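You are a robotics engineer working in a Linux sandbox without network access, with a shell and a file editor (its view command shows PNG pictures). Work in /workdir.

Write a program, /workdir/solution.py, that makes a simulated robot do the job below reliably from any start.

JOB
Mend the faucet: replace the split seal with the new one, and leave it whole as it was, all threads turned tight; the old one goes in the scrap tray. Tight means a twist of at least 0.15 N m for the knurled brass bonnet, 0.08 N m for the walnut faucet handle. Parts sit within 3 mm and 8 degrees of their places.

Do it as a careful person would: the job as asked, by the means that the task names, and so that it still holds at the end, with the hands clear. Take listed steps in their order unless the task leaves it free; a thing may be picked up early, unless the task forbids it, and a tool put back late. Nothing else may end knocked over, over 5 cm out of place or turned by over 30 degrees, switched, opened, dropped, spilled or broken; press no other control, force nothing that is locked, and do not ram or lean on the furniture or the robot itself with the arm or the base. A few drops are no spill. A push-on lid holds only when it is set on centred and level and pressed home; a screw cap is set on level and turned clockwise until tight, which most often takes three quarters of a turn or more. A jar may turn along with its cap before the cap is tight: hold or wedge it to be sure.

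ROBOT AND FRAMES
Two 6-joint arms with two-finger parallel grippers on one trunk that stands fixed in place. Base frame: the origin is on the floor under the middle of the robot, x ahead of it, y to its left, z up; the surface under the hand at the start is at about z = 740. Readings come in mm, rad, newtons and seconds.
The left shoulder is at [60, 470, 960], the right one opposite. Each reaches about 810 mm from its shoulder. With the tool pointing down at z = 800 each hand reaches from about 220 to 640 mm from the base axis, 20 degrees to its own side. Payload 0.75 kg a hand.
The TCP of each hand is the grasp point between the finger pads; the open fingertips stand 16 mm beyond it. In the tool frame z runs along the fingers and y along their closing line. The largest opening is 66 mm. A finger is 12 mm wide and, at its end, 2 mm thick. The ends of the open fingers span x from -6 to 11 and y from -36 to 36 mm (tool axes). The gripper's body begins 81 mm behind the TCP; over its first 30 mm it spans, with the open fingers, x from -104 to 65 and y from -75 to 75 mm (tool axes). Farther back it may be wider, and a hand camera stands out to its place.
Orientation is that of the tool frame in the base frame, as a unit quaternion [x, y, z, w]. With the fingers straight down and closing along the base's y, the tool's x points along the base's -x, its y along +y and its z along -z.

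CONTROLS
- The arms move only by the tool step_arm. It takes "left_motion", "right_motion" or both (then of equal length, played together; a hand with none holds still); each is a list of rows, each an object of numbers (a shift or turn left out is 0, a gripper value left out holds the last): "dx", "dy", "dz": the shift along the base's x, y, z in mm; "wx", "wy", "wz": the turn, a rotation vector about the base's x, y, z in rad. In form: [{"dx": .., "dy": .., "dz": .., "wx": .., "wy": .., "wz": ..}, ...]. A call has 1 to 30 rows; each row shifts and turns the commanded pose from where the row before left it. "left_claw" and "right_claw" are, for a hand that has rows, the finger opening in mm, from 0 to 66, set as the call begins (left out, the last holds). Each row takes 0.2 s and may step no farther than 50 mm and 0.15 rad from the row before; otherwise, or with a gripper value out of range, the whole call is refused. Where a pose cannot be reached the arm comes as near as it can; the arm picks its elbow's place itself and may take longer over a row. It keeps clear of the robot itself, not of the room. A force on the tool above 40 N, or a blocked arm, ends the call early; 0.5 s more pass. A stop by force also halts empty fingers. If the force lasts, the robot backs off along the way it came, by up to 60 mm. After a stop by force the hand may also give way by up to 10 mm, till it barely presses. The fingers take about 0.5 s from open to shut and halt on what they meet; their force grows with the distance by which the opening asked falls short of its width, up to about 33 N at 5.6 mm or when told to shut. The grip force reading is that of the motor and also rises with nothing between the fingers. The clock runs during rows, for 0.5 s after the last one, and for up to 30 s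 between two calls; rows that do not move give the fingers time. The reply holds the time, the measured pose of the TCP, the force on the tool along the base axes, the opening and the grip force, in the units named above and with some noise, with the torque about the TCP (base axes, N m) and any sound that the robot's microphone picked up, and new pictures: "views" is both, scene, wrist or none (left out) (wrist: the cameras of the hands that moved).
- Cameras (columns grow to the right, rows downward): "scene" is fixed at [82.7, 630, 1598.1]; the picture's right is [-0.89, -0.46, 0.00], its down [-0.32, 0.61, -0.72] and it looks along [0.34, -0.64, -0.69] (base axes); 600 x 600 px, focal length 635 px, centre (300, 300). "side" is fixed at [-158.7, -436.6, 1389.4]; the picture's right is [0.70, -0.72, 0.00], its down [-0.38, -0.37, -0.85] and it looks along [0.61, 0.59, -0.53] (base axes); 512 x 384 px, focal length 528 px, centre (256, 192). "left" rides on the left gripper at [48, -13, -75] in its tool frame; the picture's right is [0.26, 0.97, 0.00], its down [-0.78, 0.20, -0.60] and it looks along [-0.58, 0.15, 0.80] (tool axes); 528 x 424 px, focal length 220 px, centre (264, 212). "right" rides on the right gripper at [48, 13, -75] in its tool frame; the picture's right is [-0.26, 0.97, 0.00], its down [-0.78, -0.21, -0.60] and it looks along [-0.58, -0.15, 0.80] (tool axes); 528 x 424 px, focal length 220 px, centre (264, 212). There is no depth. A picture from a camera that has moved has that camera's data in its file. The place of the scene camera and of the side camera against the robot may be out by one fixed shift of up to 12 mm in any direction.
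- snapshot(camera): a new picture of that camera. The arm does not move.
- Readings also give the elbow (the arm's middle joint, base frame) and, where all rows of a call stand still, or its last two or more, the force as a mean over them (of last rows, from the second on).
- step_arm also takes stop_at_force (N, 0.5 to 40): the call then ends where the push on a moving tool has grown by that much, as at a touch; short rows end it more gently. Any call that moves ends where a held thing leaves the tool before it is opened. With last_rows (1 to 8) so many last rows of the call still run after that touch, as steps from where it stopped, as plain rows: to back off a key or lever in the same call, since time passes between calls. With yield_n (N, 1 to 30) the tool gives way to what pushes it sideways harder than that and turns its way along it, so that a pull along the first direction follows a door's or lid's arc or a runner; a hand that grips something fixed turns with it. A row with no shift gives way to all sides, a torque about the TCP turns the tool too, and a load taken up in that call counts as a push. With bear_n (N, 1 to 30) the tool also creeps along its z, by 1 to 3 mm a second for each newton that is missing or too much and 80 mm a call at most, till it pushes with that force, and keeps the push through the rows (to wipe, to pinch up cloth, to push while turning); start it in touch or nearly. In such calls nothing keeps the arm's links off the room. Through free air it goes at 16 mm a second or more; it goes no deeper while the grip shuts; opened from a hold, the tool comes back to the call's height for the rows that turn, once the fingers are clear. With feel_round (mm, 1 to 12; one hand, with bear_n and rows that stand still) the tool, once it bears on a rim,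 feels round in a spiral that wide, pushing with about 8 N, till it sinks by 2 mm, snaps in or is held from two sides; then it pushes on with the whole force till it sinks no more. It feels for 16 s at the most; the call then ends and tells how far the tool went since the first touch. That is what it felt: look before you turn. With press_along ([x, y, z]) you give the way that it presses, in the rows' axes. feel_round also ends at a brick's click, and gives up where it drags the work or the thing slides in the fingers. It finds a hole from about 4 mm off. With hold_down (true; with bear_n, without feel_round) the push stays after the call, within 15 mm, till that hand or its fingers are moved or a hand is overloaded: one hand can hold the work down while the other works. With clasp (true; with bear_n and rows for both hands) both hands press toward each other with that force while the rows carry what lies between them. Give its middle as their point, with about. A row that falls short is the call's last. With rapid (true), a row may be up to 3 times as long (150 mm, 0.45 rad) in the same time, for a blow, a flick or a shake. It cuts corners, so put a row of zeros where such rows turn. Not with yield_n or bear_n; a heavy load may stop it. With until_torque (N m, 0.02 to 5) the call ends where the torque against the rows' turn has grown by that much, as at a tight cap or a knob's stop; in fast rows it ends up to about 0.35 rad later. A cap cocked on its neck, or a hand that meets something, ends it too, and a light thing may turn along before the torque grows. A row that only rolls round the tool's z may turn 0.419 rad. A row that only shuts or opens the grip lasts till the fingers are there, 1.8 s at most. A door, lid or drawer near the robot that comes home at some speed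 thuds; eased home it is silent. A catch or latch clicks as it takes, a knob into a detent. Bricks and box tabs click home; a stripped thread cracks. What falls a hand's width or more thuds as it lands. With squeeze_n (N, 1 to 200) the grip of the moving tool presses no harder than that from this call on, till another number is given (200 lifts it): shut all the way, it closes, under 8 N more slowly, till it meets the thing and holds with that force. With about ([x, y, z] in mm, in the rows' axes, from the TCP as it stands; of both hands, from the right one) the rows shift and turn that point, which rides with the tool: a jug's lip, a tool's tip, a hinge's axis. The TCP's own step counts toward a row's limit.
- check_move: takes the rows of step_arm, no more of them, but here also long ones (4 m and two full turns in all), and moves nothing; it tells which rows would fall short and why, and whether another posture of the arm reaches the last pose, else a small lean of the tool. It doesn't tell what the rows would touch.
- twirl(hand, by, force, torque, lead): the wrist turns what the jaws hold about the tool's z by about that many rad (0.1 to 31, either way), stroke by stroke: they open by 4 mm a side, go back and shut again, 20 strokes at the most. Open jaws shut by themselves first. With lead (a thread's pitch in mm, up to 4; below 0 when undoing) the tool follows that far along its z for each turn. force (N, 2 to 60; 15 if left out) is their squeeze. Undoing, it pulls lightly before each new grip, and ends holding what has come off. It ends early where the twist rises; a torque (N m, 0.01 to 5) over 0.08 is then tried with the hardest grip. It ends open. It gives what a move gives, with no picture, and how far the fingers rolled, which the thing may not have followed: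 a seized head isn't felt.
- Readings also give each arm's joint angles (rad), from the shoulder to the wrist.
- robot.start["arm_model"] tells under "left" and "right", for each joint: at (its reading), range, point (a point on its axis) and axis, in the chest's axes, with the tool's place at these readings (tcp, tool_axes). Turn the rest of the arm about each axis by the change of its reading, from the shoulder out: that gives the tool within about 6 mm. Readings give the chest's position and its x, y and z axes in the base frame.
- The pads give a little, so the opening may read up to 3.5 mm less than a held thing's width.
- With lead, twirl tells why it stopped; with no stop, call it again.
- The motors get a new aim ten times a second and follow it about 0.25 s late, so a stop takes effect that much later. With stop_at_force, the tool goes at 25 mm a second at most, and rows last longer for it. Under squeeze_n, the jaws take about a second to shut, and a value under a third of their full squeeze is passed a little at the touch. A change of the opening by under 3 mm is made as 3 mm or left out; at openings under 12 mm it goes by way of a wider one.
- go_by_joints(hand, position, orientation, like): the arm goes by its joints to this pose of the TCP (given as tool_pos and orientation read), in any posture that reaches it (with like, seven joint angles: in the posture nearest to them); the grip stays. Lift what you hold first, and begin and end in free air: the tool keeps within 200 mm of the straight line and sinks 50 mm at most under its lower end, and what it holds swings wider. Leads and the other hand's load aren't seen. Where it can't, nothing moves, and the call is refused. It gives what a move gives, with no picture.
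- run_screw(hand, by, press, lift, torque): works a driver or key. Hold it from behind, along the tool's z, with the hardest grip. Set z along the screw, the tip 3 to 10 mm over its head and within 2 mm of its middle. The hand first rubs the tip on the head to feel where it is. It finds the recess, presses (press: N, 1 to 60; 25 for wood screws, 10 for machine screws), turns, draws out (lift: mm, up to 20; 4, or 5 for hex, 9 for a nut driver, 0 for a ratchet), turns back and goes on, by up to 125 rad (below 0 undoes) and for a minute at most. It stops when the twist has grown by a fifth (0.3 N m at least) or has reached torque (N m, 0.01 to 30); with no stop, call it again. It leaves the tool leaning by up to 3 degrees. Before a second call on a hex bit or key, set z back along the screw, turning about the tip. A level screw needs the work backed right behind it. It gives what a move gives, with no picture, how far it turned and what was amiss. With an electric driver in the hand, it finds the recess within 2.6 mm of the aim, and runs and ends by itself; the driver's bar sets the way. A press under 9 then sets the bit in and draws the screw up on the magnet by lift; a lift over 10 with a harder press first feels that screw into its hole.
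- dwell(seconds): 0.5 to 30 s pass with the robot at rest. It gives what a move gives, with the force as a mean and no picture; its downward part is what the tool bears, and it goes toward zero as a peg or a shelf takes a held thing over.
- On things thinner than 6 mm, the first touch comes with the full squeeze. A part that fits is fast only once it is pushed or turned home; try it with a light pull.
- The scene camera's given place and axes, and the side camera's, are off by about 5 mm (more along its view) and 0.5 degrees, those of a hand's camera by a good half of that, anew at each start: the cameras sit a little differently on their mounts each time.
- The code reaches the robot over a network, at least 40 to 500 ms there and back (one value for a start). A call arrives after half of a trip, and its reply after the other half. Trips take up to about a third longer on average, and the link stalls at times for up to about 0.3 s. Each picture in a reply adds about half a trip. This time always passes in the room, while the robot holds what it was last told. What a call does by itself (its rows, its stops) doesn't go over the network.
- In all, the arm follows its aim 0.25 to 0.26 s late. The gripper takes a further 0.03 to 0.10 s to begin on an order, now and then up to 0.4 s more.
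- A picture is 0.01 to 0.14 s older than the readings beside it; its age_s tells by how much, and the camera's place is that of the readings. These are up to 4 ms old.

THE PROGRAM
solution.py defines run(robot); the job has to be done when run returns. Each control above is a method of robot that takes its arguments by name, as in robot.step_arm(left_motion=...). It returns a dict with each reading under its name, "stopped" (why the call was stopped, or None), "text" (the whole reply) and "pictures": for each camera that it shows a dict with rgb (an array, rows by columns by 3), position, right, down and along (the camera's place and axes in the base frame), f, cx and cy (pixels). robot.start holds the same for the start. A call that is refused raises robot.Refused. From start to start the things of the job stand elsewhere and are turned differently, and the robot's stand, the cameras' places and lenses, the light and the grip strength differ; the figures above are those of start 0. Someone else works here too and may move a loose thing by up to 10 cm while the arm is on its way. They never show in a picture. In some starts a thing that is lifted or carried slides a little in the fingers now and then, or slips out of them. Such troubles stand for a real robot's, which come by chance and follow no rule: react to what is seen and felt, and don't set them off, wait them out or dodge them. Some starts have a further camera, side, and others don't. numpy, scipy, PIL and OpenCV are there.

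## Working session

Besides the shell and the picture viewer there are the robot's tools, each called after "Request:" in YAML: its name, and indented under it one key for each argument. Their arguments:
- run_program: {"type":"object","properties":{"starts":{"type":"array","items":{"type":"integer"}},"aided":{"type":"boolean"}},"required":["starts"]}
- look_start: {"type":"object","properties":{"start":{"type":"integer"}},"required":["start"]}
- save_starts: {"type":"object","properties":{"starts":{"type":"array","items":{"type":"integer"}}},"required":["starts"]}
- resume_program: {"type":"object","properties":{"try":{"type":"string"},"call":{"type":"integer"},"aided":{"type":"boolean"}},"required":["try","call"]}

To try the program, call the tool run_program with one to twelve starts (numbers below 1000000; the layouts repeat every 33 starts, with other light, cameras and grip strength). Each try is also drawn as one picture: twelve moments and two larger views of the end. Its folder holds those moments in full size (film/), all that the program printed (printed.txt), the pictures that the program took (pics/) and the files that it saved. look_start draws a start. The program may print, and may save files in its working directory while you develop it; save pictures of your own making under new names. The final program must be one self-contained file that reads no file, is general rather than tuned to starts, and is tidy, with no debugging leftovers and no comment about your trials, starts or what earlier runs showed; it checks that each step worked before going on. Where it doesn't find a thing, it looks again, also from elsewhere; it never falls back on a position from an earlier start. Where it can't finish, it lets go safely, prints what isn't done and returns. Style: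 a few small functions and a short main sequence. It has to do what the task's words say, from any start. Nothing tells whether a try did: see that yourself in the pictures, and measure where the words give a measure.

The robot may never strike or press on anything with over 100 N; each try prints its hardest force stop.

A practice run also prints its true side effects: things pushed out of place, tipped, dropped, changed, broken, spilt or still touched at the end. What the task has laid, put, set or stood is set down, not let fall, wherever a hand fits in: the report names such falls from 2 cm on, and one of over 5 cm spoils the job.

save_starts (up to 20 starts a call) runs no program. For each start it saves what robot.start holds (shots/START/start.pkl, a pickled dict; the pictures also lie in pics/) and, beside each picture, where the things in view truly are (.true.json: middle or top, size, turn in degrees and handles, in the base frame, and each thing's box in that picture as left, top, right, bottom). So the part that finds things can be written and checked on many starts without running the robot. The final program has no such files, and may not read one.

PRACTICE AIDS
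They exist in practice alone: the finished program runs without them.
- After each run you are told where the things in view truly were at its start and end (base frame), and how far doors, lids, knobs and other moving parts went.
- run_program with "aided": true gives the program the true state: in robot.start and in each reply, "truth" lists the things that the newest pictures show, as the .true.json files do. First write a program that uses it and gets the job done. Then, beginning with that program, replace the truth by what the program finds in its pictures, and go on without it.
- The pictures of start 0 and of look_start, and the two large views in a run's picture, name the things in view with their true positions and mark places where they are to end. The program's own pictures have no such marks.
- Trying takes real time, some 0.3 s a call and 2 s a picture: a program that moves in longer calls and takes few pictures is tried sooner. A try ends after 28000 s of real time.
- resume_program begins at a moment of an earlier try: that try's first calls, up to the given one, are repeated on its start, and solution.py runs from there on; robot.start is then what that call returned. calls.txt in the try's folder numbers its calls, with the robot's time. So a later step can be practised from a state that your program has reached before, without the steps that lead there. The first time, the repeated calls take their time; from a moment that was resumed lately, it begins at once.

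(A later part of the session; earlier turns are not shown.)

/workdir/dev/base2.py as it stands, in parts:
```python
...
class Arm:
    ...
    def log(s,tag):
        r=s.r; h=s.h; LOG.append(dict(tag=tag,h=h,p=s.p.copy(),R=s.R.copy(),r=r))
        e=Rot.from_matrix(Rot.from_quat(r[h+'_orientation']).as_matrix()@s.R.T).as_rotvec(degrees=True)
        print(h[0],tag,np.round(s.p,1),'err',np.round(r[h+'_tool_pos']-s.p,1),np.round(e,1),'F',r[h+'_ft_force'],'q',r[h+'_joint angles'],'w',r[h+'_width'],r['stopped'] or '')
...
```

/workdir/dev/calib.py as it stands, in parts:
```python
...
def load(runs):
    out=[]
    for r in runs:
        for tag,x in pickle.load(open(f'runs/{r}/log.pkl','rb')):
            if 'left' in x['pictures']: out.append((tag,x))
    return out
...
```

```bash
cd /workdir; ls; ls dev runs runs/009_start3; cat dev/base2.py dev/e3.py; cat runs/009_start3/printed.txt | head -80
```

```text
dev
pics
runs
shots
solution.py
start0
v
dev:
an1.py
an2.py
an3.py
base.py
base2.py
calib.pkl
calib.py
e1.py
e2.py
e3.py
kin.py
mont.py
ortho.py

runs:
003_start0
004_start0
005_start0
006_start0
007_start0
008_start0
009_start1
009_start13
009_start21
009_start24
009_start25
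009_start3
009_start30
009_start6

runs/009_start3:
calls.txt
film
film.png
log.pkl
pics
printed.txt
solution.py
import numpy as np, pickle, cv2
from scipy.spatial.transform import Rotation as Rot
DOWN = np.array([[-1.,0,0],[0,1,0],[0,0,-1]])
LOG=[]
def rz(a): return Rot.from_euler('z',a,degrees=True).as_matrix()
def ry(a): return Rot.from_euler('y',a,degrees=True).as_matrix()
def rx(a): return Rot.from_euler('x',a,degrees=True).as_matrix()
class Arm:
    def __init__(s,robot,h):
        s.robot=robot; s.r=robot.start; s.h=h
        s.p=np.array(s.r[h+'_tool_pos']); s.R=DOWN.copy(); s.log('start')
    def log(s,tag):
        r=s.r; h=s.h; LOG.append(dict(tag=tag,h=h,p=s.p.copy(),R=s.R.copy(),r=r))
        e=Rot.from_matrix(Rot.from_quat(r[h+'_orientation']).as_matrix()@s.R.T).as_rotvec(degrees=True)
        print(h[0],tag,np.round(s.p,1),'err',np.round(r[h+'_tool_pos']-s.p,1),np.round(e,1),'F',r[h+'_ft_force'],'q',r[h+'_joint angles'],'w',r[h+'_width'],r['stopped'] or '')
    def go(s,p,R=None,tag='go',step=30,still=1,claw=None,**kw):
        R=s.R if R is None else R
        d=np.array(p,float)-s.p; w=Rot.from_matrix(R@s.R.T).as_rotvec()
        n=int(max(1,np.ceil(np.linalg.norm(d)/step),np.ceil(np.linalg.norm(w)/.14)))
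        rows=[dict(zip(['dx','dy','dz','wx','wy','wz'],map(float,np.r_[d,w]/n)))]*n+[{'dx':0.}]*still
        if claw is not None: kw[s.h+'_claw']=claw
        s.r=s.robot.step_arm(**{s.h+'_motion':rows},**kw); s.p=np.array(p,float); s.R=R
        s.log(tag); return s.r
def dump(): pickle.dump(LOG,open('log.pkl','wb'))
def truth(r,name):
    for t in r['truth']:
        if name in t['name']: return t
def run(robot):
    a=Arm(robot,'left'); b=Arm(robot,'right'); V=dict(views='wrist')
    F=np.r_[truth(robot.start,'handle')['centre'][:2],0]
    b.go([250,-420,1050])
    az=np.degrees(np.arctan2(F[1]-470,F[0]-60)); u=np.array([np.cos(np.radians(az)),np.sin(np.radians(az)),0]); v=np.array([-u[1],u[0],0])
    def o(yaw,tilt=0): return rz(az+yaw)@ry(-tilt)@DOWN
    a.go(F-u*140+[0,0,1050],o(0),**V)
    for yaw in(-60,60,0): a.go(a.p,o(yaw),**V)
    for d,s,z in[(140,0,980),(140,0,900),(140,0,830),(90,0,830),(90,0,900),(90,50,900),(90,-50,900),(90,-50,980),(90,50,980),(60,0,980)]:
        a.go(F-u*d+v*s+[0,0,z],**V)
    for yaw in(-80,-40,40,80,120,0): a.go(a.p,o(yaw),**V)
    a.go(F-u*60+[0,0,1000],o(0,15),**V)
    a.go(F+[0,0,1000],o(0,15),**V)
    a.go(F-u*20+[0,0,995],o(40,15),**V)
    a.go(F-u*20+[0,0,995],o(-40,15),**V)
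    a.go(F-u*100+[0,0,995],o(0,-10),**V)
    a.go(F-u*100+[0,0,900],o(0,20),**V)
    a.go(F-u*100+[0,0,1000],o(0,0))
    a.go([300,350,1000],o(0,0))
    for c in(66,45,30,20,0,66): a.go(a.p,claw=c,still=3,**V)
    a.go([250,450,1050])
    az=np.degrees(np.arctan2(F[1]+470,F[0]-60)); u=np.array([np.cos(np.radians(az)),np.sin(np.radians(az)),0]); v=np.array([-u[1],u[0],0])
    S=np.array([60,-470,0])
    for d,s,z,t in[(480,0,1000,15),(480,0,900,15),(530,0,900,15),(530,50,900,15),(530,-50,900,15),(530,0,900,0),(560,0,950,20)]:
        if np.linalg.norm(S+u*d-F)>70: b.go(S+u*d+v*s+[0,0,z],o(0,t),**V)
    b.go([330,-300,1000],o(0,0))
    for c in(66,30,66): b.go(b.p,claw=c,still=3,**V)
    dump()
l start [ 275.2   87.  1099.2] err [0. 0. 0.] [ 0.7  0.3 -0.2] F [-0.9, -0.6, -0.1] q [1.059, 0.321, 0.0, 1.004, 0.0, 1.831, 1.054] w 66.0 
r start [ 310.9 -167.6 1098.9] err [0. 0. 0.] [-0.8  0.5  0.2] F [0.3, 0.3, 0.8] q [0.878, 0.14, 0.0, 1.264, -0.002, 1.756, 0.874] w 66.0 
r go [ 250. -420. 1050.] err [-1.7 -0.1  3.2] [-0.2  0.7  0.2] F [6.2, 3.3, 5.3] q [0.26, -0.538, 0.0, 2.093, 0.0, 1.6, 0.257] w 66.0 
l go [ 285.6  171.7 1050. ] err [-1.4  0.4 -2.2] [ 1.   1.2 -0.1] F [7.4, -10.1, 3.8] q [0.923, 0.063, 0.0, 1.536, 0.005, 1.569, -0.003] w 66.0 
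l go [ 285.6  171.7 1050. ] err [-1.   0.7 -2.2] [1.1 1.1 0.1] F [-0.1, 0.0, -4.3] q [0.922, 0.063, 0.0, 1.536, 0.005, 1.569, -1.051] w 66.0 
l go [ 285.6  171.7 1050. ] err [ 0.3  1.4 -2.4] [ 1.2  0.8 -0.1] F [1.7, -0.9, -3.8] q [0.922, 0.063, 0.0, 1.536, -0.002, 1.567, 1.042] w 66.0 
l go [ 285.6  171.7 1050. ] err [-0.3  1.4 -1.9] [1.1 1.1 0.1] F [1.0, -1.7, -4.5] q [0.92, 0.063, 0.0, 1.536, 0.005, 1.571, -0.003] w 66.0 
l go [285.6 171.7 980. ] err [-1.2  2.6  7.4] [ 0.1  0.5 -0.1] F [-1.0, -0.5, 4.6] q [0.92, 0.07, 0.0, 1.73, 0.005, 1.349, -0.007] w 66.0 
l go [285.6 171.7 900. ] err [-1.1  1.9  6.7] [ 0.1  0.5 -0.1] F [0.4, -1.2, 4.7] q [0.92, 0.164, 0.0, 1.89, 0.005, 1.094, -0.009] w 66.0 
l go [285.6 171.7 830. ] err [-0.5  1.9  6.6] [ 0.1  0.4 -0.1] F [1.0, -1.4, 5.3] q [0.918, 0.295, 0.0, 1.977, 0.005, 0.876, -0.01] w 66.0 
l go [315.7 131.8 830. ] err [-25.4  30.4   4. ] [1.  0.9 1.2] F [-3.7, 2.7, 4.7] q [0.927, 0.34, 0.0, 1.915, 0.003, 0.909, 0.023] w 66.0 stopped in row 3 (left hand): the force on the tool passed its limit at 53 N (the readings are from after the stop); the commanded pose is now the measured one
l go [315.7 131.8 900. ] err [-25.   32.2  -5.4] [1.4 1.3 0.7] F [0.4, -1.4, -7.9] q [0.923, 0.232, 0.0, 1.84, 0.003, 1.107, 0.009] w 66.0 
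l go [355.6 161.9 900. ] err [-24.5  30.9  -1.2] [1.1 1.4 0.8] F [-2.2, 0.8, -5.9] q [0.794, 0.236, 0.0, 1.819, 0.003, 1.117, -0.117] w 66.0 
l go [275.8 101.6 900. ] err [-24.8  33.7  -0.8] [1.3 1.  0.5] F [-1.9, 3.4, -3.1] q [1.051, 0.229, 0.0, 1.827, 0.003, 1.115, 0.133] w 66.0 
l go [275.8 101.6 980. ] err [-23.4  29.5  -7.2] [1.7 1.2 0.5] F [1.6, -1.9, -7.0] q [1.052, 0.161, 0.0, 1.662, 0.003, 1.358, 0.138] w 66.0 
l go [355.6 161.9 980. ] err [-22.8  28.8  -3.4] [1.2 1.4 0.7] F [0.0, -0.1, -5.8] q [0.796, 0.157, 0.0, 1.653, 0.002, 1.367, -0.115] w 66.0 
l go [333.8 107.9 980. ] err [-22.8  29.2   2.8] [0.7 0.6 0.4] F [-7.4, 9.7, -3.2] q [0.923, 0.227, 0.0, 1.534, 0.002, 1.398, 0.009] w 66.0 
l go [333.8 107.9 980. ] err [-22.6  29.3   2.8] [0.6 0.5 0.9] F [-0.4, -0.3, 2.4] q [0.923, 0.227, 0.0, 1.534, 0.0, 1.398, -1.381] w 66.0 
l go [333.8 107.9 980. ] err [-22.6  29.4   2.8] [0.7 0.5 0.5] F [-1.8, 3.1, -1.1] q [0.925, 0.227, 0.0, 1.534, 0.0, 1.398, -0.691] w 66.0 
l go [333.8 107.9 980. ] err [-23.1  29.2   2.8] [0.7 0.7 0.4] F [-0.9, 1.6, -0.2] q [0.923, 0.227, 0.0, 1.534, 0.003, 1.398, 0.703] w 66.0 
l go [333.8 107.9 980. ] err [-22.8  29.6   3.2] [0.8 0.5 0.5] F [-6.5, 10.0, -3.3] q [0.925, 0.227, 0.0, 1.532, 0.0, 1.4, 1.403] w 66.0 
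l go [333.8 107.9 980. ] err [-23.   29.5   3.2] [0.8 0.7 0.5] F [-3.3, 4.7, -2.7] q [0.925, 0.227, 0.0, 1.532, 0.002, 1.4, 2.103] w 66.0 
l go [333.8 107.9 980. ] err [-22.6  29.8   3.6] [0.9 0.5 1. ] F [-2.5, 3.2, 0.0] q [0.925, 0.227, 0.0, 1.531, 0.0, 1.401, 0.016] w 66.0 
l go [ 333.8  107.9 1000. ] err [-22.1  28.5  -2.5] [1.5 1.5 0.6] F [8.6, -10.4, 1.9] q [0.923, 0.068, 0.0, 1.714, 0.003, 1.134, 0.009] w 66.0 
l go [ 370.   60. 1000.] err [-24.5  29.6   2.2] [0.7 1.  0.6] F [-7.4, 9.8, -3.2] q [0.927, 0.244, 0.0, 1.463, 0.002, 1.194, 0.014] w 66.0 
l go [357.9  76.  995. ] err [-22.7  27.7  -2.2] [1.2 1.1 0.5] F [1.1, -0.7, -2.7] q [1.004, 0.243, 0.0, 1.496, -0.188, 1.25, 0.831] w 66.0 
l go [357.9  76.  995. ] err [-23.1  30.2   2. ] [0.9 0.5 0.8] F [-7.9, 8.6, -2.5] q [0.846, 0.223, 0.0, 1.51, 0.187, 1.241, -0.806] w 66.0 
l go [309.7 139.8 995. ] err [-20.2  26.3  -0.6] [0.9 0.6 0.8] F [7.5, -10.3, -0.1] q [0.923, 0.22, 0.0, 1.517, 0.002, 1.6, 0.014] w 66.0 
l go [309.7 139.8 900. ] err [-24.2  28.5  -1.6] [1.1 1.2 0.3] F [6.5, -9.5, -2.7] q [0.929, 0.024, 0.0, 2.149, 0.002, 0.649, 0.009] w 66.0 
l go [ 309.7  139.8 1000. ] err [-22.6  29.8   3.9] [0.6 0.4 0.7] F [-6.7, 8.2, -3.4] q [0.923, 0.08, 0.0, 1.66, -0.002, 1.415, 0.014] w 66.0 
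l go [ 300.  350. 1000.] err [-21.7  27.7   5. ] [0.3 0.6 0.7] F [8.2, -4.1, -0.2] q [0.401, -0.379, 0.0, 2.138, -0.002, 1.395, -0.511] w 66.0 
l go [ 300.  350. 1000.] err [-21.7  27.7   4.9] [0.3 0.6 0.7] F [7.9, -3.5, 0.8] q [0.401, -0.379, 0.0, 2.138, -0.002, 1.395, -0.511] w 66.0 
l go [ 300.  350. 1000.] err [-22.4  28.6   4.9] [0.4 0.7 0.7] F [4.2, -2.2, -0.1] q [0.398, -0.379, 0.0, 2.138, 0.0, 1.398, -0.515] w 45.1 
l go [ 300.  350. 1000.] err [-22.6  28.3   5. ] [0.1 0.7 0.6] F [7.3, -3.6, 2.1] q [0.396, -0.379, 0.0, 2.138, 0.002, 1.398, -0.517] w 29.9 
l go [ 300.  350. 1000.] err [-22.5  29.1   5. ] [0.4 0.8 0.6] F [3.2, -1.8, -1.6] q [0.396, -0.38, 0.0, 2.138, -0.002, 1.4, -0.517] w 20.0 
l go [ 300.  350. 1000.] err [-22.8  28.6   5. ] [0.3 0.8 0.5] F [4.7, -2.1, 1.8] q [0.396, -0.379, 0.0, 2.138, 0.002, 1.4, -0.518] w 0.0 
l go [ 300.  350. 1000.] err [-23.1  28.4   5.2] [0.2 0.8 0.4] F [4.7, -2.5, 1.6] q [0.398, -0.382, 0.0, 2.138, 0.003, 1.4, -0.52] w 66.0 
l go [ 250.  450. 1050.] err [-22.4  26.9   3.3] [0.  1.1 0.7] F [1.6, -0.9, -6.8] q [-0.04, -0.627, 0.0, 2.147, -0.002, 1.642, -0.951] w 66.0 
r go [ 302.3  -55.7 1000. ] err [-4.6 -4.5 -1.5] [-1.4  0.6 -0.2] F [-6.6, -12.5, -3.1] q [1.047, 0.246, 0.0, 1.471, -0.005, 1.19, 0.009] w 66.0 
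r go [302.3 -55.7 900. ] err [-2.8 -0.1  2.9] [-0.7  0.3  0.2] F [0.4, 3.6, 4.2] q [1.047, 0.342, 0.0, 1.662, -0.003, 0.888, 0.005] w 66.0 
r go [327.6 -12.5 900. ] err [-4.2 -3.9 -2.8] [-1.2  0.5  0.1] F [-7.9, -12.5, -1.6] q [1.045, 0.497, 0.0, 1.426, -0.003, 0.977, 0.003] w 66.0 
r go [284.4  12.7 900. ] err [-4.  -4.2 -1.1] [-1.1  0.6  0.3] F [-6.4, -14.0, -1.2] q [1.148, 0.504, 0.0, 1.41, -0.031, 0.99, 0.117] w 66.0 
r go [370.7 -37.8 900. ] err [-1.7 -3.9 -1.4] [-1.   0.7 -0.1] F [1.3, 3.0, 2.4] q [0.937, 0.508, 0.0, 1.405, 0.028, 0.99, -0.117] w 66.0 
r go [327.6 -12.5 900. ] err [-4.5 -4.4 -2.1] [-0.8  0.7  0.4] F [-9.8, -16.1, -1.4] q [1.044, 0.674, 0.0, 1.096, 0.003, 1.391, -0.007] w 66.0 
r go [ 330. -300. 1000.] err [-0.6  2.2  2. ] [-0.4  1.   0.1] F [8.8, 6.2, 1.3] q [0.567, -0.098, 0.0, 1.88, 0.002, 1.377, -0.478] w 66.0 
r go [ 330. -300. 1000.] err [-0.6  2.2  2. ] [-0.4  1.   0.1] F [9.8, 6.7, 1.8] q [0.567, -0.098, 0.0, 1.88, 0.002, 1.377, -0.478] w 66.0 
r go [ 330. -300. 1000.] err [-1.2  1.7  1.4] [-0.4  1.   0.1] F [9.1, 7.3, 1.9] q [0.567, -0.099, 0.0, 1.883, 0.002, 1.377, -0.478] w 29.9 
r go [ 330. -300. 1000.] err [-1.   1.7  1.4] [-0.4  1.   0.1] F [0.7, -0.2, 0.3] q [0.567, -0.101, 0.0, 1.883, 0.002, 1.377, -0.478] w 66.0 
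```

```bash
cd /workdir; cat dev/calib.py dev/kin.py dev/an3.py dev/ortho.py dev/mont.py; cat runs/009_start3/calls.txt | cut -c1-220 | head -80
```

```text
import pickle,sys,numpy as np,cv2
sys.path.insert(0,'dev')
from scipy.spatial.transform import Rotation as Rot
from scipy.optimize import least_squares
from scipy.sparse import lil_matrix
from mont import mont
np.set_printoptions(precision=2,suppress=True,linewidth=200)
def cam(p):
    R=np.array([p['right'],p['down'],p['along']]).T; U,_,V=np.linalg.svd(R); return U@V,np.array(p['position'],float)
def proj(R,t,f,P):
    d=(P-t)@R; return np.array([263.5,211.5])+f*d[...,:2]/d[...,2:]
names='x0 x1 hy h lx0 lx1 ly tx ty th by bh br ux0 ux1 uy uh bias fs'.split()
D0=dict(x0=-50,x1=60,hy=45,h=6,lx0=-47.5,lx1=-31,ly=36,tx=12,ty=67,th=3,by=57,bh=5,br=4.5,ux0=45,ux1=53,uy=23,uh=98,bias=0,fs=1)
def model(D,t):
    # list of (a,b,dir toward bright side,n,kind)
    S=[]
    def seg(a,b,n,k,kind): 
        u=((np.arange(k)+.5)/k*.9+.05)[:,None]; S.append((np.array(a)*(1-u)+np.array(b)*u,np.tile(np.subtract(b,a),(k,1)),np.tile(n,(k,1)),np.full(k,kind)))
    x0,x1,hy,h=D['x0'],D['x1'],D['hy'],D['h']
    z=0 if t[0]<-50 else h; seg([x0,-hy,z],[x0,hy,z],[-1,0,0],30,0)
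    z=0 if t[0]>60 else h
    for s in(-1,1):
        seg([x1,s*24,z],[x1,s*hy,z],[1,0,0],7,0)
    for s in(-1,1):
        z=0 if t[1]*s>45 else h
        seg([x0,s*hy,z],[-16,s*hy,z],[0,s,0],13,0); seg([16,s*hy,z],[x1,s*hy,z],[0,s,0],13,0)
        z=0 if t[1]*s>67 else D['th']; seg([-D['tx'],s*D['ty'],z],[D['tx'],s*D['ty'],z],[0,s,0],8,1)
        for r in(-1,1):
            z=0 if t[0]*r>12 else D['th']; seg([r*D['tx'],s*49,z],[r*D['tx'],s*D['ty'],z],[r,0,0],6,1)
        seg([D['lx0'],s*D['ly'],h],[D['lx1'],s*D['ly'],h],[0,-s,0],6,2)
        a=np.arange(10)*np.pi/5; n=np.stack([np.cos(a),np.sin(a),0*a],1)
        S.append((n*D['br']+[0,s*D['by'],D['bh']],n[:,[1,0,2]]*[-1,1,0],-n,np.full(10,3)))
    seg([D['lx0'],-D['ly'],h],[D['lx0'],D['ly'],h],[1,0,0],24,2); seg([D['lx1'],-D['ly'],h],[D['lx1'],D['ly'],h],[-1,0,0],24,2)
    return [np.concatenate(x).astype(float) for x in zip(*S)]
OCC=[((45,0,78),(-28,0,78),17),((-25,0,75),(-48,0,30),9),((0,0,80),(0,0,122),18),((0,0,120),(0,0,215),17),((54,-12,0),(54,-12,90),14),((54,12,0),(54,12,90),14)]
def visible(P,t):
    ok=np.ones(len(P),bool)
    for a,b,r in OCC:
        for u in np.linspace(0,1,10):
            c=np.array(a)*(1-u)+np.array(b)*u; d=P-t; L=np.linalg.norm(d,axis=1); d/=L[:,None]; s=d@(c-t)
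            ok&=~((np.linalg.norm(t+d*s[:,None]-c,axis=1)<r)&(s>0)&(s<L))
    return ok
def normals(R,t,f,P,T,N):
    uv=proj(R,t,f,P); tg=proj(R,t,f,P+T/np.linalg.norm(T,axis=1)[:,None]*.1)-uv; tg/=np.linalg.norm(tg,axis=1)[:,None]
    n=tg[:,::-1]*[1,-1]; n*=np.sign(((proj(R,t,f,P+N*.1)-uv)*n).sum(1))[:,None]; return uv,n,tg
def edges(g,uv,n,tg,reach):
    s=np.arange(-reach-1.5,reach+1.51,.25)
    pr=0
    for k in(-.8,0,.8):
        q=(uv[:,None]+n[:,None]*s[:,None]+tg[:,None]*k).astype('f4'); pr=pr+cv2.remap(g,q[...,0],q[...,1],cv2.INTER_CUBIC,borderValue=np.nan)/3
    d=pr[:,6:]-pr[:,:-6]; s=s[3:-3]; ok=np.isfinite(d).all(1); d=np.nan_to_num(d)
    i=np.clip((d*np.exp(-.5*(s/reach/1.3)**2)).argmax(1),1,len(s)-2); r=np.arange(len(i))
    w=np.clip(d-.5*d[r,i][:,None],0,None)*(np.abs(s-s[i][:,None])<1.6)
    return (w*s).sum(1)/(w.sum(1)+1e-6),np.where(ok,d[r,i],0)
def move(R,t,x,c): 
    Q=Rot.from_rotvec(x[3:]/100).as_matrix(); return Q@R,Q@(t-c)+c+x[:3]
def fit(p,R,t,D,reaches=(8,5,3,2,2)):
    g=p['rgb'][...,0].astype('f4'); f=p['f']*D['fs']
    for reach in reaches:
        P,T,N,K=model(D,t); uv,n,tg=normals(R,t,f,P,T,N); o,st=edges(g,uv,n,tg,reach)
        ok=visible(P,t)&(st>35); m=uv+n*o[:,None]
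        fun=lambda x: np.r_[((proj(*move(R,t,x,np.zeros(3)),f,P[ok])-m[ok])*n[ok]).sum(1)+D['bias'],x*.03*reach]
        x=least_squares(fun,np.zeros(6),loss='cauchy',f_scale=.12*reach).x; res=fun(x)[:-6]; R,t=move(R,t,x,np.zeros(3))
    return R,t,ok,m,n,res
def load(runs):
    out=[]
    for r in runs:
        for tag,x in pickle.load(open(f'runs/{r}/log.pkl','rb')):
            if 'left' in x['pictures']: out.append((tag,x))
    return out
def draw(p,R,t,D,ok,m,s=3):
    P=model(D,t)[0]; uv=proj(R,t,p['f']*D['fs'],P); im=cv2.resize(p['rgb'][...,::-1],None,fx=s,fy=s,interpolation=cv2.INTER_CUBIC)
    for a,b,k in zip(uv,m,ok):
        cv2.circle(im,tuple(((a+.5)*s).astype(int)),1,(0,255,0) if k else (0,0,255),-1)
    c=(uv.mean(0)*s).astype(int); c=np.clip(c,[250,250],[528*s-250,424*s-250])
    return im[c[1]-250:c[1]+250,c[0]-250:c[0]+250]
if __name__=='__main__':
    L=load(['003_start0','005_start0','007_start0','008_start0']); D=dict(D0); V=[]
    for tag,x in L:
        p=x['pictures']['left']; R,t=cam(p); t=t-[470,110,740]
        if t[2]>330 or np.hypot(*t[:2])>130: continue
        best=None
        for dy in(-13,-9,-5):
            R1,t1=move(R,t,np.array([2,dy,0,0,0,-6.]),np.zeros(3))
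            F=fit(p,R1,t1,D); sc=(np.abs(F[5])<.5).sum()
            if best is None or sc>best[0]: best=(sc,F)
        if best[0]>75: V.append([tag,x,*best[1]])
    print(len(V))
    free=[n for n in names if n not in('hy','ux0','ux1','uy','uh')]
    for it in range(3):
        def fun(z):
            E=dict(D); E.update(zip(free,z[:len(free)])); out=[]
            for k,(tag,x,R,t,ok,m,n,res) in enumerate(V):
                P=model(E,t)[0]; out.append(((proj(*move(R,t,z[len(free)+6*k:][:6],np.zeros(3)),220.4*E['fs'],P[ok])-m[ok])*n[ok]).sum(1)+E['bias'])
            return np.concatenate(out)
        z0=np.r_[[D[n] for n in free],np.zeros(6*len(V))]
        for inner in range(4):
            r=fun(z0); J=np.zeros((len(r),len(z0))); rows=np.repeat(np.arange(len(V)),[v[4].sum() for v in V])
            for i in range(len(free)):
                z=z0.copy(); z[i]+=1e-4; J[:,i]=(fun(z)-r)/1e-4
            for i in range(6):
                z=z0.copy(); z[len(free)+i::6]+=1e-4; J[np.arange(len(r)),len(free)+6*rows+i]=(fun(z)-r)/1e-4
            w=1/(1+(r/.3)**2); z0-=np.linalg.solve(J.T@(J*w[:,None])+1e-6*np.eye(len(z0)),J.T@(w*r))
        D.update(zip(free,z0[:len(free)])); print({k:round(float(v),3) for k,v in D.items()},np.median(np.abs(fun(z0))))
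        for k,v in enumerate(V):
            v[2:]=fit(v[1]['pictures']['left'],*move(v[2],v[3],z0[len(free)+6*k:][:6],np.zeros(3)),D,(2,2))
    pickle.dump((D,V),open('dev/calib.pkl','wb'))
    mont([draw(v[1]['pictures']['left'],v[2],v[3],D,v[4],v[5]) for v in V[::len(V)//6][:6]],'v/a.png',3)
import numpy as np
from scipy.spatial.transform import Rotation as Rot
from scipy.optimize import least_squares
IDX=[0,1,3,4,5,6]
class Kin:
    def __init__(s,m,chest=(0,0,960.)):
        s.at=np.array(m['at']); s.pt=np.array(m['point'])+chest; s.ax=np.array(m['axis']); s.tcp=np.array(m['tcp'])+chest
        U,_,V=np.linalg.svd(np.array(m['tool_axes']).T); s.R0=U@V
    def fk(s,q,jac=False):
        R=np.eye(3); t=np.zeros(3); A=[];P=[]
        for i in IDX:
            a=s.ax[i]/np.linalg.norm(s.ax[i]); A.append(R@a); P.append(R@s.pt[i]+t)
            Q=Rot.from_rotvec(a*(q[i]-s.at[i])).as_matrix()
            t=t+R@(s.pt[i]-Q@s.pt[i]); R=R@Q
        p=R@s.tcp+t; R=R@s.R0
        if jac: return p,R,np.array([np.r_[np.cross(a,p-c),a] for a,c in zip(A,P)]).T
        return p,R
    def ik(s,p,R,q):
        q=np.array(q,float)
        for _ in range(30):
            a,B,J=s.fk(q,True)
            e=np.r_[p-a,Rot.from_matrix(R@B.T).as_rotvec()]
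            d=np.linalg.solve(J,e); q[IDX]+=d*min(1,.4/np.abs(d).max()) if np.abs(d).max()>0 else 0
            if np.abs(d).max()<1e-7: break
        return q
import sys,json,glob; sys.path.insert(0,'dev')
from calib import *
D,V=pickle.load(open('dev/calib.pkl','rb')); D['fs']=1
def truth(i):
    th={}
    for f in glob.glob(f'shots/{i}/pics/*.true.json'):
        for t in json.load(open(f))['things']: th[t['name']]=t
    return th
def template(ang,s=2.):
    g=(np.arange(81)-40)*s; X,Y=np.meshgrid(g,g,indexing='ij'); c,n=np.cos(ang),np.sin(ang); x,y=c*X+n*Y,-n*X+c*Y
    def d(m): return ((abs(x-5)<55+m)&(abs(y)<45+m))|((abs(x)<12+m)&(abs(y)<67+m))
    T=np.zeros(x.shape+(3,),'f4'); T[:]=(.9,.7,.45); T[d(0)]=(.3,.33,.36); T[((abs(x+39)<8)&(abs(y)<35))|(np.hypot(x,abs(y)-57)<4.5)]=1
    return T,(d(10)&(x<45)&~((abs(y)<16)&(x>-52))).astype('f4')
def coarse(p):
    R,t=cam(p); X,Y=np.meshgrid(np.arange(150,700,2.),np.arange(-300,500,2.),indexing='ij')
    uv=proj(R,t,p['f'],np.stack([X,Y,X*0+747],-1)).astype('f4'); o=cv2.remap(p['rgb'].astype('f4')/255,uv[...,0],uv[...,1],cv2.INTER_LINEAR,borderValue=(.7,.55,.35))
    out=[]
    for a in np.radians(np.arange(-12,13,4)):
        T,M=template(a); r=np.nan_to_num(cv2.matchTemplate(o,T,cv2.TM_CCOEFF_NORMED,mask=M),posinf=0,neginf=0); r[r>1]=0; i,j=np.unravel_index(r.argmax(),r.shape); out.append((r[i,j],a,X[i+40,j+40],Y[i+40,j+40]))
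    return max(out)
if __name__=='__main__':
  ims=[]
  for i in range(33):
    s=pickle.load(open(f'shots/{i}/start.pkl','rb')); p=s['pictures']['left']; F=np.r_[truth(i)['walnut faucet handle']['centre'][:2],740]
    sc,a,x,y=coarse(p); R0,t0=cam(p); Q=Rot.from_rotvec([0,0,-a]).as_matrix()
    R,t,ok,m,n,res=fit(p,Q@R0,Q@(t0-[x,y,740]),D,(4,3,2,2)); Q=R@R0.T; tcp=np.array(s['left_tool_pos'])
    print(i,'f',p['f'],'sc %.2f'%sc,'coarse',np.array([x,y])-F[:2],'tcp err',Q@(tcp-t0)+t+F-tcp,'rot',Rot.from_matrix(Q).as_rotvec(degrees=True),(np.abs(res)<.5).sum())
    ims.append(np.vstack([p['rgb'][135:175,165:205,::-1],p['rgb'][170:210,315:355,::-1]]))
  mont(ims,'v/a.png',11,4)
import pickle,sys,numpy as np,cv2
sys.path.insert(0,'dev')
from mont import mont
def proj(p,P):
    d=np.asarray(P,float)-p['position']; z=d@p['along']
    return np.stack([p['cx']+p['f']*(d@p['right'])/z,p['cy']+p['f']*(d@p['down'])/z],-1)
def ortho(p,c,z,half=100,s=3):
    g=(np.arange(2*half*s)+.5)/s-half
    X,Y=np.meshgrid(g,g,indexing='ij')
    uv=proj(p,np.stack([c[0]-X,c[1]-Y,X*0+z],-1)).astype('f4')
    im=cv2.remap(p['rgb'][...,::-1].copy(),uv[...,0]-.5,uv[...,1]-.5,cv2.INTER_CUBIC)
    for k in range(0,2*half+1,20):
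        cv2.line(im,(k*s,0),(k*s,8),(0,255,0)); cv2.line(im,(0,k*s),(8,k*s),(0,255,0))
    cv2.drawMarker(im,(half*s,half*s),(0,255,0))
    return im
if __name__=='__main__':
    L=pickle.load(open('runs/003_start0/log.pkl','rb'))
    P=[r['pictures']['left'] for t,r in L if 'left' in r['pictures']]
    ims=[ortho(P[i],(470,110),748) for i in (2,3,5,7,9)]+[ortho(L[0][1]['pictures']['scene'],(470,110),748)]
    mont(ims,'v/a.png',3)
import sys,cv2,numpy as np,glob,os
def mont(files,out,cols=3,scale=1.0,crop=None):
    ims=[]
    for f in files:
        im=cv2.imread(f) if isinstance(f,str) else f
        if crop: im=im[crop[1]:crop[3],crop[0]:crop[2]]
        im=cv2.resize(im,None,fx=scale,fy=scale,interpolation=cv2.INTER_CUBIC if scale>1 else cv2.INTER_AREA)
        if isinstance(f,str): cv2.putText(im,os.path.basename(f)[:-4],(3,14),0,.5,(0,255,0),1)
        ims.append(im)
    h=max(i.shape[0] for i in ims); w=max(i.shape[1] for i in ims)
    ims=[cv2.copyMakeBorder(i,0,h-i.shape[0],0,w-i.shape[1],0) for i in ims]
    while len(ims)%cols: ims.append(ims[0]*0)
    cv2.imwrite(out,np.vstack([np.hstack(ims[r:r+cols]) for r in range(0,len(ims),cols)]))
if __name__=='__main__':
    import argparse
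    p=argparse.ArgumentParser(); p.add_argument('files',nargs='+'); p.add_argument('-o',default='v/a.png'); p.add_argument('-c',type=int,default=3); p.add_argument('-s',type=float,default=1); p.add_argument('--crop',type=int,nargs=4)
    a=p.parse_args(); mont(a.files,a.o,a.c,a.s,a.crop)
1 2.7 s step_arm
2 5.1 s step_arm
3 7.8 s step_arm
4 12.1 s step_arm
5 14.8 s step_arm
6 16.5 s step_arm
7 18.2 s step_arm
8 19.9 s step_arm
9 21.3 s step_arm
10 23.0 s step_arm
11 24.6 s step_arm
12 26.5 s step_arm
13 28.2 s step_arm
14 30.1 s step_arm
15 31.7 s step_arm
16 34.8 s step_arm
17 36.9 s step_arm
18 40.1 s step_arm
19 42.2 s step_arm
20 44.3 s step_arm
21 48.4 s step_arm
22 49.9 s step_arm
23 51.4 s step_arm
24 53.6 s step_arm
25 56.7 s step_arm
26 59.1 s step_arm
27 61.0 s step_arm
28 63.0 s step_arm
29 65.5 s step_arm
30 67.1 s step_arm
31 69.0 s step_arm
32 71.3 s step_arm
33 73.2 s step_arm
34 75.2 s step_arm
35 77.3 s step_arm
36 79.4 s step_arm
37 82.9 s step_arm
38 84.8 s step_arm
39 86.4 s step_arm
40 87.9 s step_arm
41 89.8 s step_arm
42 91.4 s step_arm
43 94.8 s step_arm
44 96.3 s step_arm
45 98.2 s step_arm
46 101.0 s step_arm
```

```bash
cd /workdir; grep -h -n stopped runs/009_*/printed.txt | cut -c1-200; ls runs/009_start3/pics | head -100 | tr '\n' ' '; python3 - <<'E'
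import pickle
L=pickle.load(open('runs/009_start3/log.pkl','rb'))
for i,l in enumerate(L[:14]): print(i,l['tag'],l['p'].round(),list(l['r']['pictures']))
print(L[10]['r']['text'])
print(L[0]['r']['arm_model']['left'])
E
```

```text
11:l go [356.4 173.6 830. ] err [-23.4  22.5   3.2] [ 0.5  1.  -0. ] F [-1.7, 2.3, 4.1] q [0.784, 0.346, 0.0, 1.908, 0.007, 0.908, -0.009] w 65.9 stopped in row 3 (left hand): the force on the tool pa
11:l go [356.4 173.6 830. ] err [-29.8  30.    4.1] [ 1.1  1.1 -0.1] F [-4.9, 3.7, 4.1] q [0.785, 0.323, 0.0, 1.943, 0.002, 0.904, -0.003] w 66.1 stopped in row 3 (left hand): the force on the tool pa
11:l go [364.5  80.9 830. ] err [-28.   31.1   2.2] [1.4 1.  1.6] F [-4.3, 3.8, 4.2] q [0.913, 0.529, 0.0, 1.593, -0.002, 1.049, 0.035] w 65.9 stopped in row 3 (left hand): the force on the tool passe
11:l go [406.4 123.6 830. ] err [-30.3  27.4   4.2] [0.9 1.4 0.4] F [0.5, 0.0, 4.5] q [0.787, 0.515, 0.0, 1.611, 0.005, 1.044, 0.005] w 66.1 stopped in row 3 (left hand): the force on the tool passed 
11:l go [315.7 131.8 830. ] err [-25.8  29.7   4.8] [0.9 1.1 0.3] F [-3.3, 3.2, 4.4] q [0.929, 0.34, 0.0, 1.909, 0.007, 0.918, 0.005] w 65.9 stopped in row 3 (left hand): the force on the tool passed 
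11:l go [315.7 131.8 830. ] err [-25.4  30.4   4. ] [1.  0.9 1.2] F [-3.7, 2.7, 4.7] q [0.927, 0.34, 0.0, 1.915, 0.003, 0.909, 0.023] w 66.0 stopped in row 3 (left hand): the force on the tool passed 
11:l go [364.5  80.9 830. ] err [-26.4  37.    5.3] [ 1.4  1.3 -0.8] F [-4.0, 4.0, 3.4] q [0.901, 0.517, 0.0, 1.604, 0.003, 1.056, -0.021] w 65.9 stopped in row 3 (left hand): the force on the tool pa
11:l go [315.7 131.8 830. ] err [-20.5  30.6   3.1] [ 1.   1.2 -0.6] F [-2.3, 3.1, 4.6] q [0.915, 0.351, 0.0, 1.899, 0.007, 0.92, -0.024] w 66.1 stopped in row 3 (left hand): the force on the tool pas
000_left.json 000_left.png 000_right.json 000_right.png 000_scene.json 000_scene.png 000_side.json 000_side.png 002_left.json 002_left.png 004_left.json 004_left.png 005_left.json 005_left.png 007_left.json 007_left.png 008_left.json 008_left.png 009_left.json 009_left.png 011_left.json 011_left.png 012_left.json 012_left.png 013_left.json 013_left.png 014_left.json 014_left.png 016_left.json 016_left.png 017_left.json 017_left.png 018_left.json 018_left.png 020_left.json 020_left.png 021_left.json 021_left.png 022_left.json 022_left.png 024_left.json 024_left.png 025_left.json 025_left.png 027_left.json 027_left.png 028_left.json 028_left.png 030_left.json 030_left.png 031_left.json 031_left.png 032_left.json 032_left.png 034_left.json 034_left.png 035_left.json 035_left.png 037_left.json 037_left.png 041_left.json 041_left.png 042_left.json 042_left.png 043_left.json 043_left.png 045_left.json 045_left.png 046_left.json 046_left.png 047_left.json 047_left.png 050_right.json 050_right.png 052_right.json 052_right.png 053_right.json 053_right.png 054_right.json 054_right.png 055_right.json 055_right.png 057_right.json 057_right.png 059_right.json 059_right.png 061_right.json 061_right.png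 062_right.json 062_right.png 0 start [ 275.   87. 1099.] ['scene', 'right', 'left', 'side']
1 start [ 311. -168. 1099.] ['scene', 'right', 'left', 'side']
2 go [ 250. -420. 1050.] []
3 go [ 286.  172. 1050.] ['left']
4 go [ 286.  172. 1050.] ['left']
5 go [ 286.  172. 1050.] ['left']
6 go [ 286.  172. 1050.] ['left']
7 go [286. 172. 980.] ['left']
8 go [286. 172. 900.] ['left']
9 go [286. 172. 830.] ['left']
10 go [316. 132. 830.] ['left']
11 go [316. 132. 900.] ['left']
12 go [356. 162. 900.] ['left']
13 go [276. 102. 900.] ['left']
time_s: 21.3
left_tool_pos: [290.3, 162.2, 834.0]
left_orientation: [0.436, 0.9, 0.004, -0.011]
left_ft_force: [-3.7, 2.7, 4.7]
left_wrist_torque: [-1.67, -1.46, 0.08]
left_width: 66.0
left_grasp_force: 0.1
left_joint angles: [0.927, 0.34, 0.0, 1.915, 0.003, 0.909, 0.023]
left_elbow: [153.9, 344.9, 1223.2]
right_tool_pos: [248.2, -420.3, 1053.2]
right_orientation: [-0.002, 1.0, -0.002, -0.006]
right_ft_force: [1.6, 0.5, 0.8]
right_wrist_torque: [-0.06, 0.11, -0.01]
right_width: 66.0
right_grasp_force: 0.2
right_joint angles: [0.26, -0.538, 0.0, 2.093, 0.0, 1.6, 0.257]
right_elbow: [-38.8, -495.8, 1247.9]
left joints allow a turn about the tool's z of: [2.967, -2.967]
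chest position: [-0.3, 0.3, 959.9]
chest axes: [[1.0, 0.0, 0.0003], [0.0, 1.0, -0.0003], [-0.0003, 0.0003, 1.0]]
stops so far: 1, the hardest at 53 N
stopped in row 3 (left hand): the force on the tool passed its limit at 53 N (the readings are from after the stop); the commanded pose is now the measured one
{'at': [1.05889, 0.32149, 0.00017, 1.00339, 0.0007, 1.8312, 1.05453], 'range': [[-3.05433, 3.05433], [-1.81514, 1.22173], [0.0, 0.0], [0.03491, 3.10669], [-3.05433, 3.05433], [-1.8326, 2.19911], [-3.05433, 3.05433]], 'point': [[60.0, 470.0, -48.1], [60.0, 470.0, 0.0], [60.0, 470.0, 0.0], [134.1, 338.1, 265.8], [229.1, 169.0, 314.5], [276.7, 84.4, 338.8], [275.9, 85.7, 234.1]], 'axis': [[0.0, 0.0, -1.0], [0.8718, 0.4898, 0.0], [0.0, 0.0, 0.0], [0.8718, 0.4898, 0.0], [-0.4751, 0.8456, -0.2435], [0.8719, 0.4897, -0.0006], [0.0076, -0.0123, 0.9999]], 'slides': [False, False, False, False, False, False, False], 'tcp': [275.2, 86.9, 139.1], 'tool_axes': [[-1.0, 0.0037, 0.0068], [0.0037, 0.9999, 0.0123], [-0.0068, 0.0123, -0.9999]]}
```

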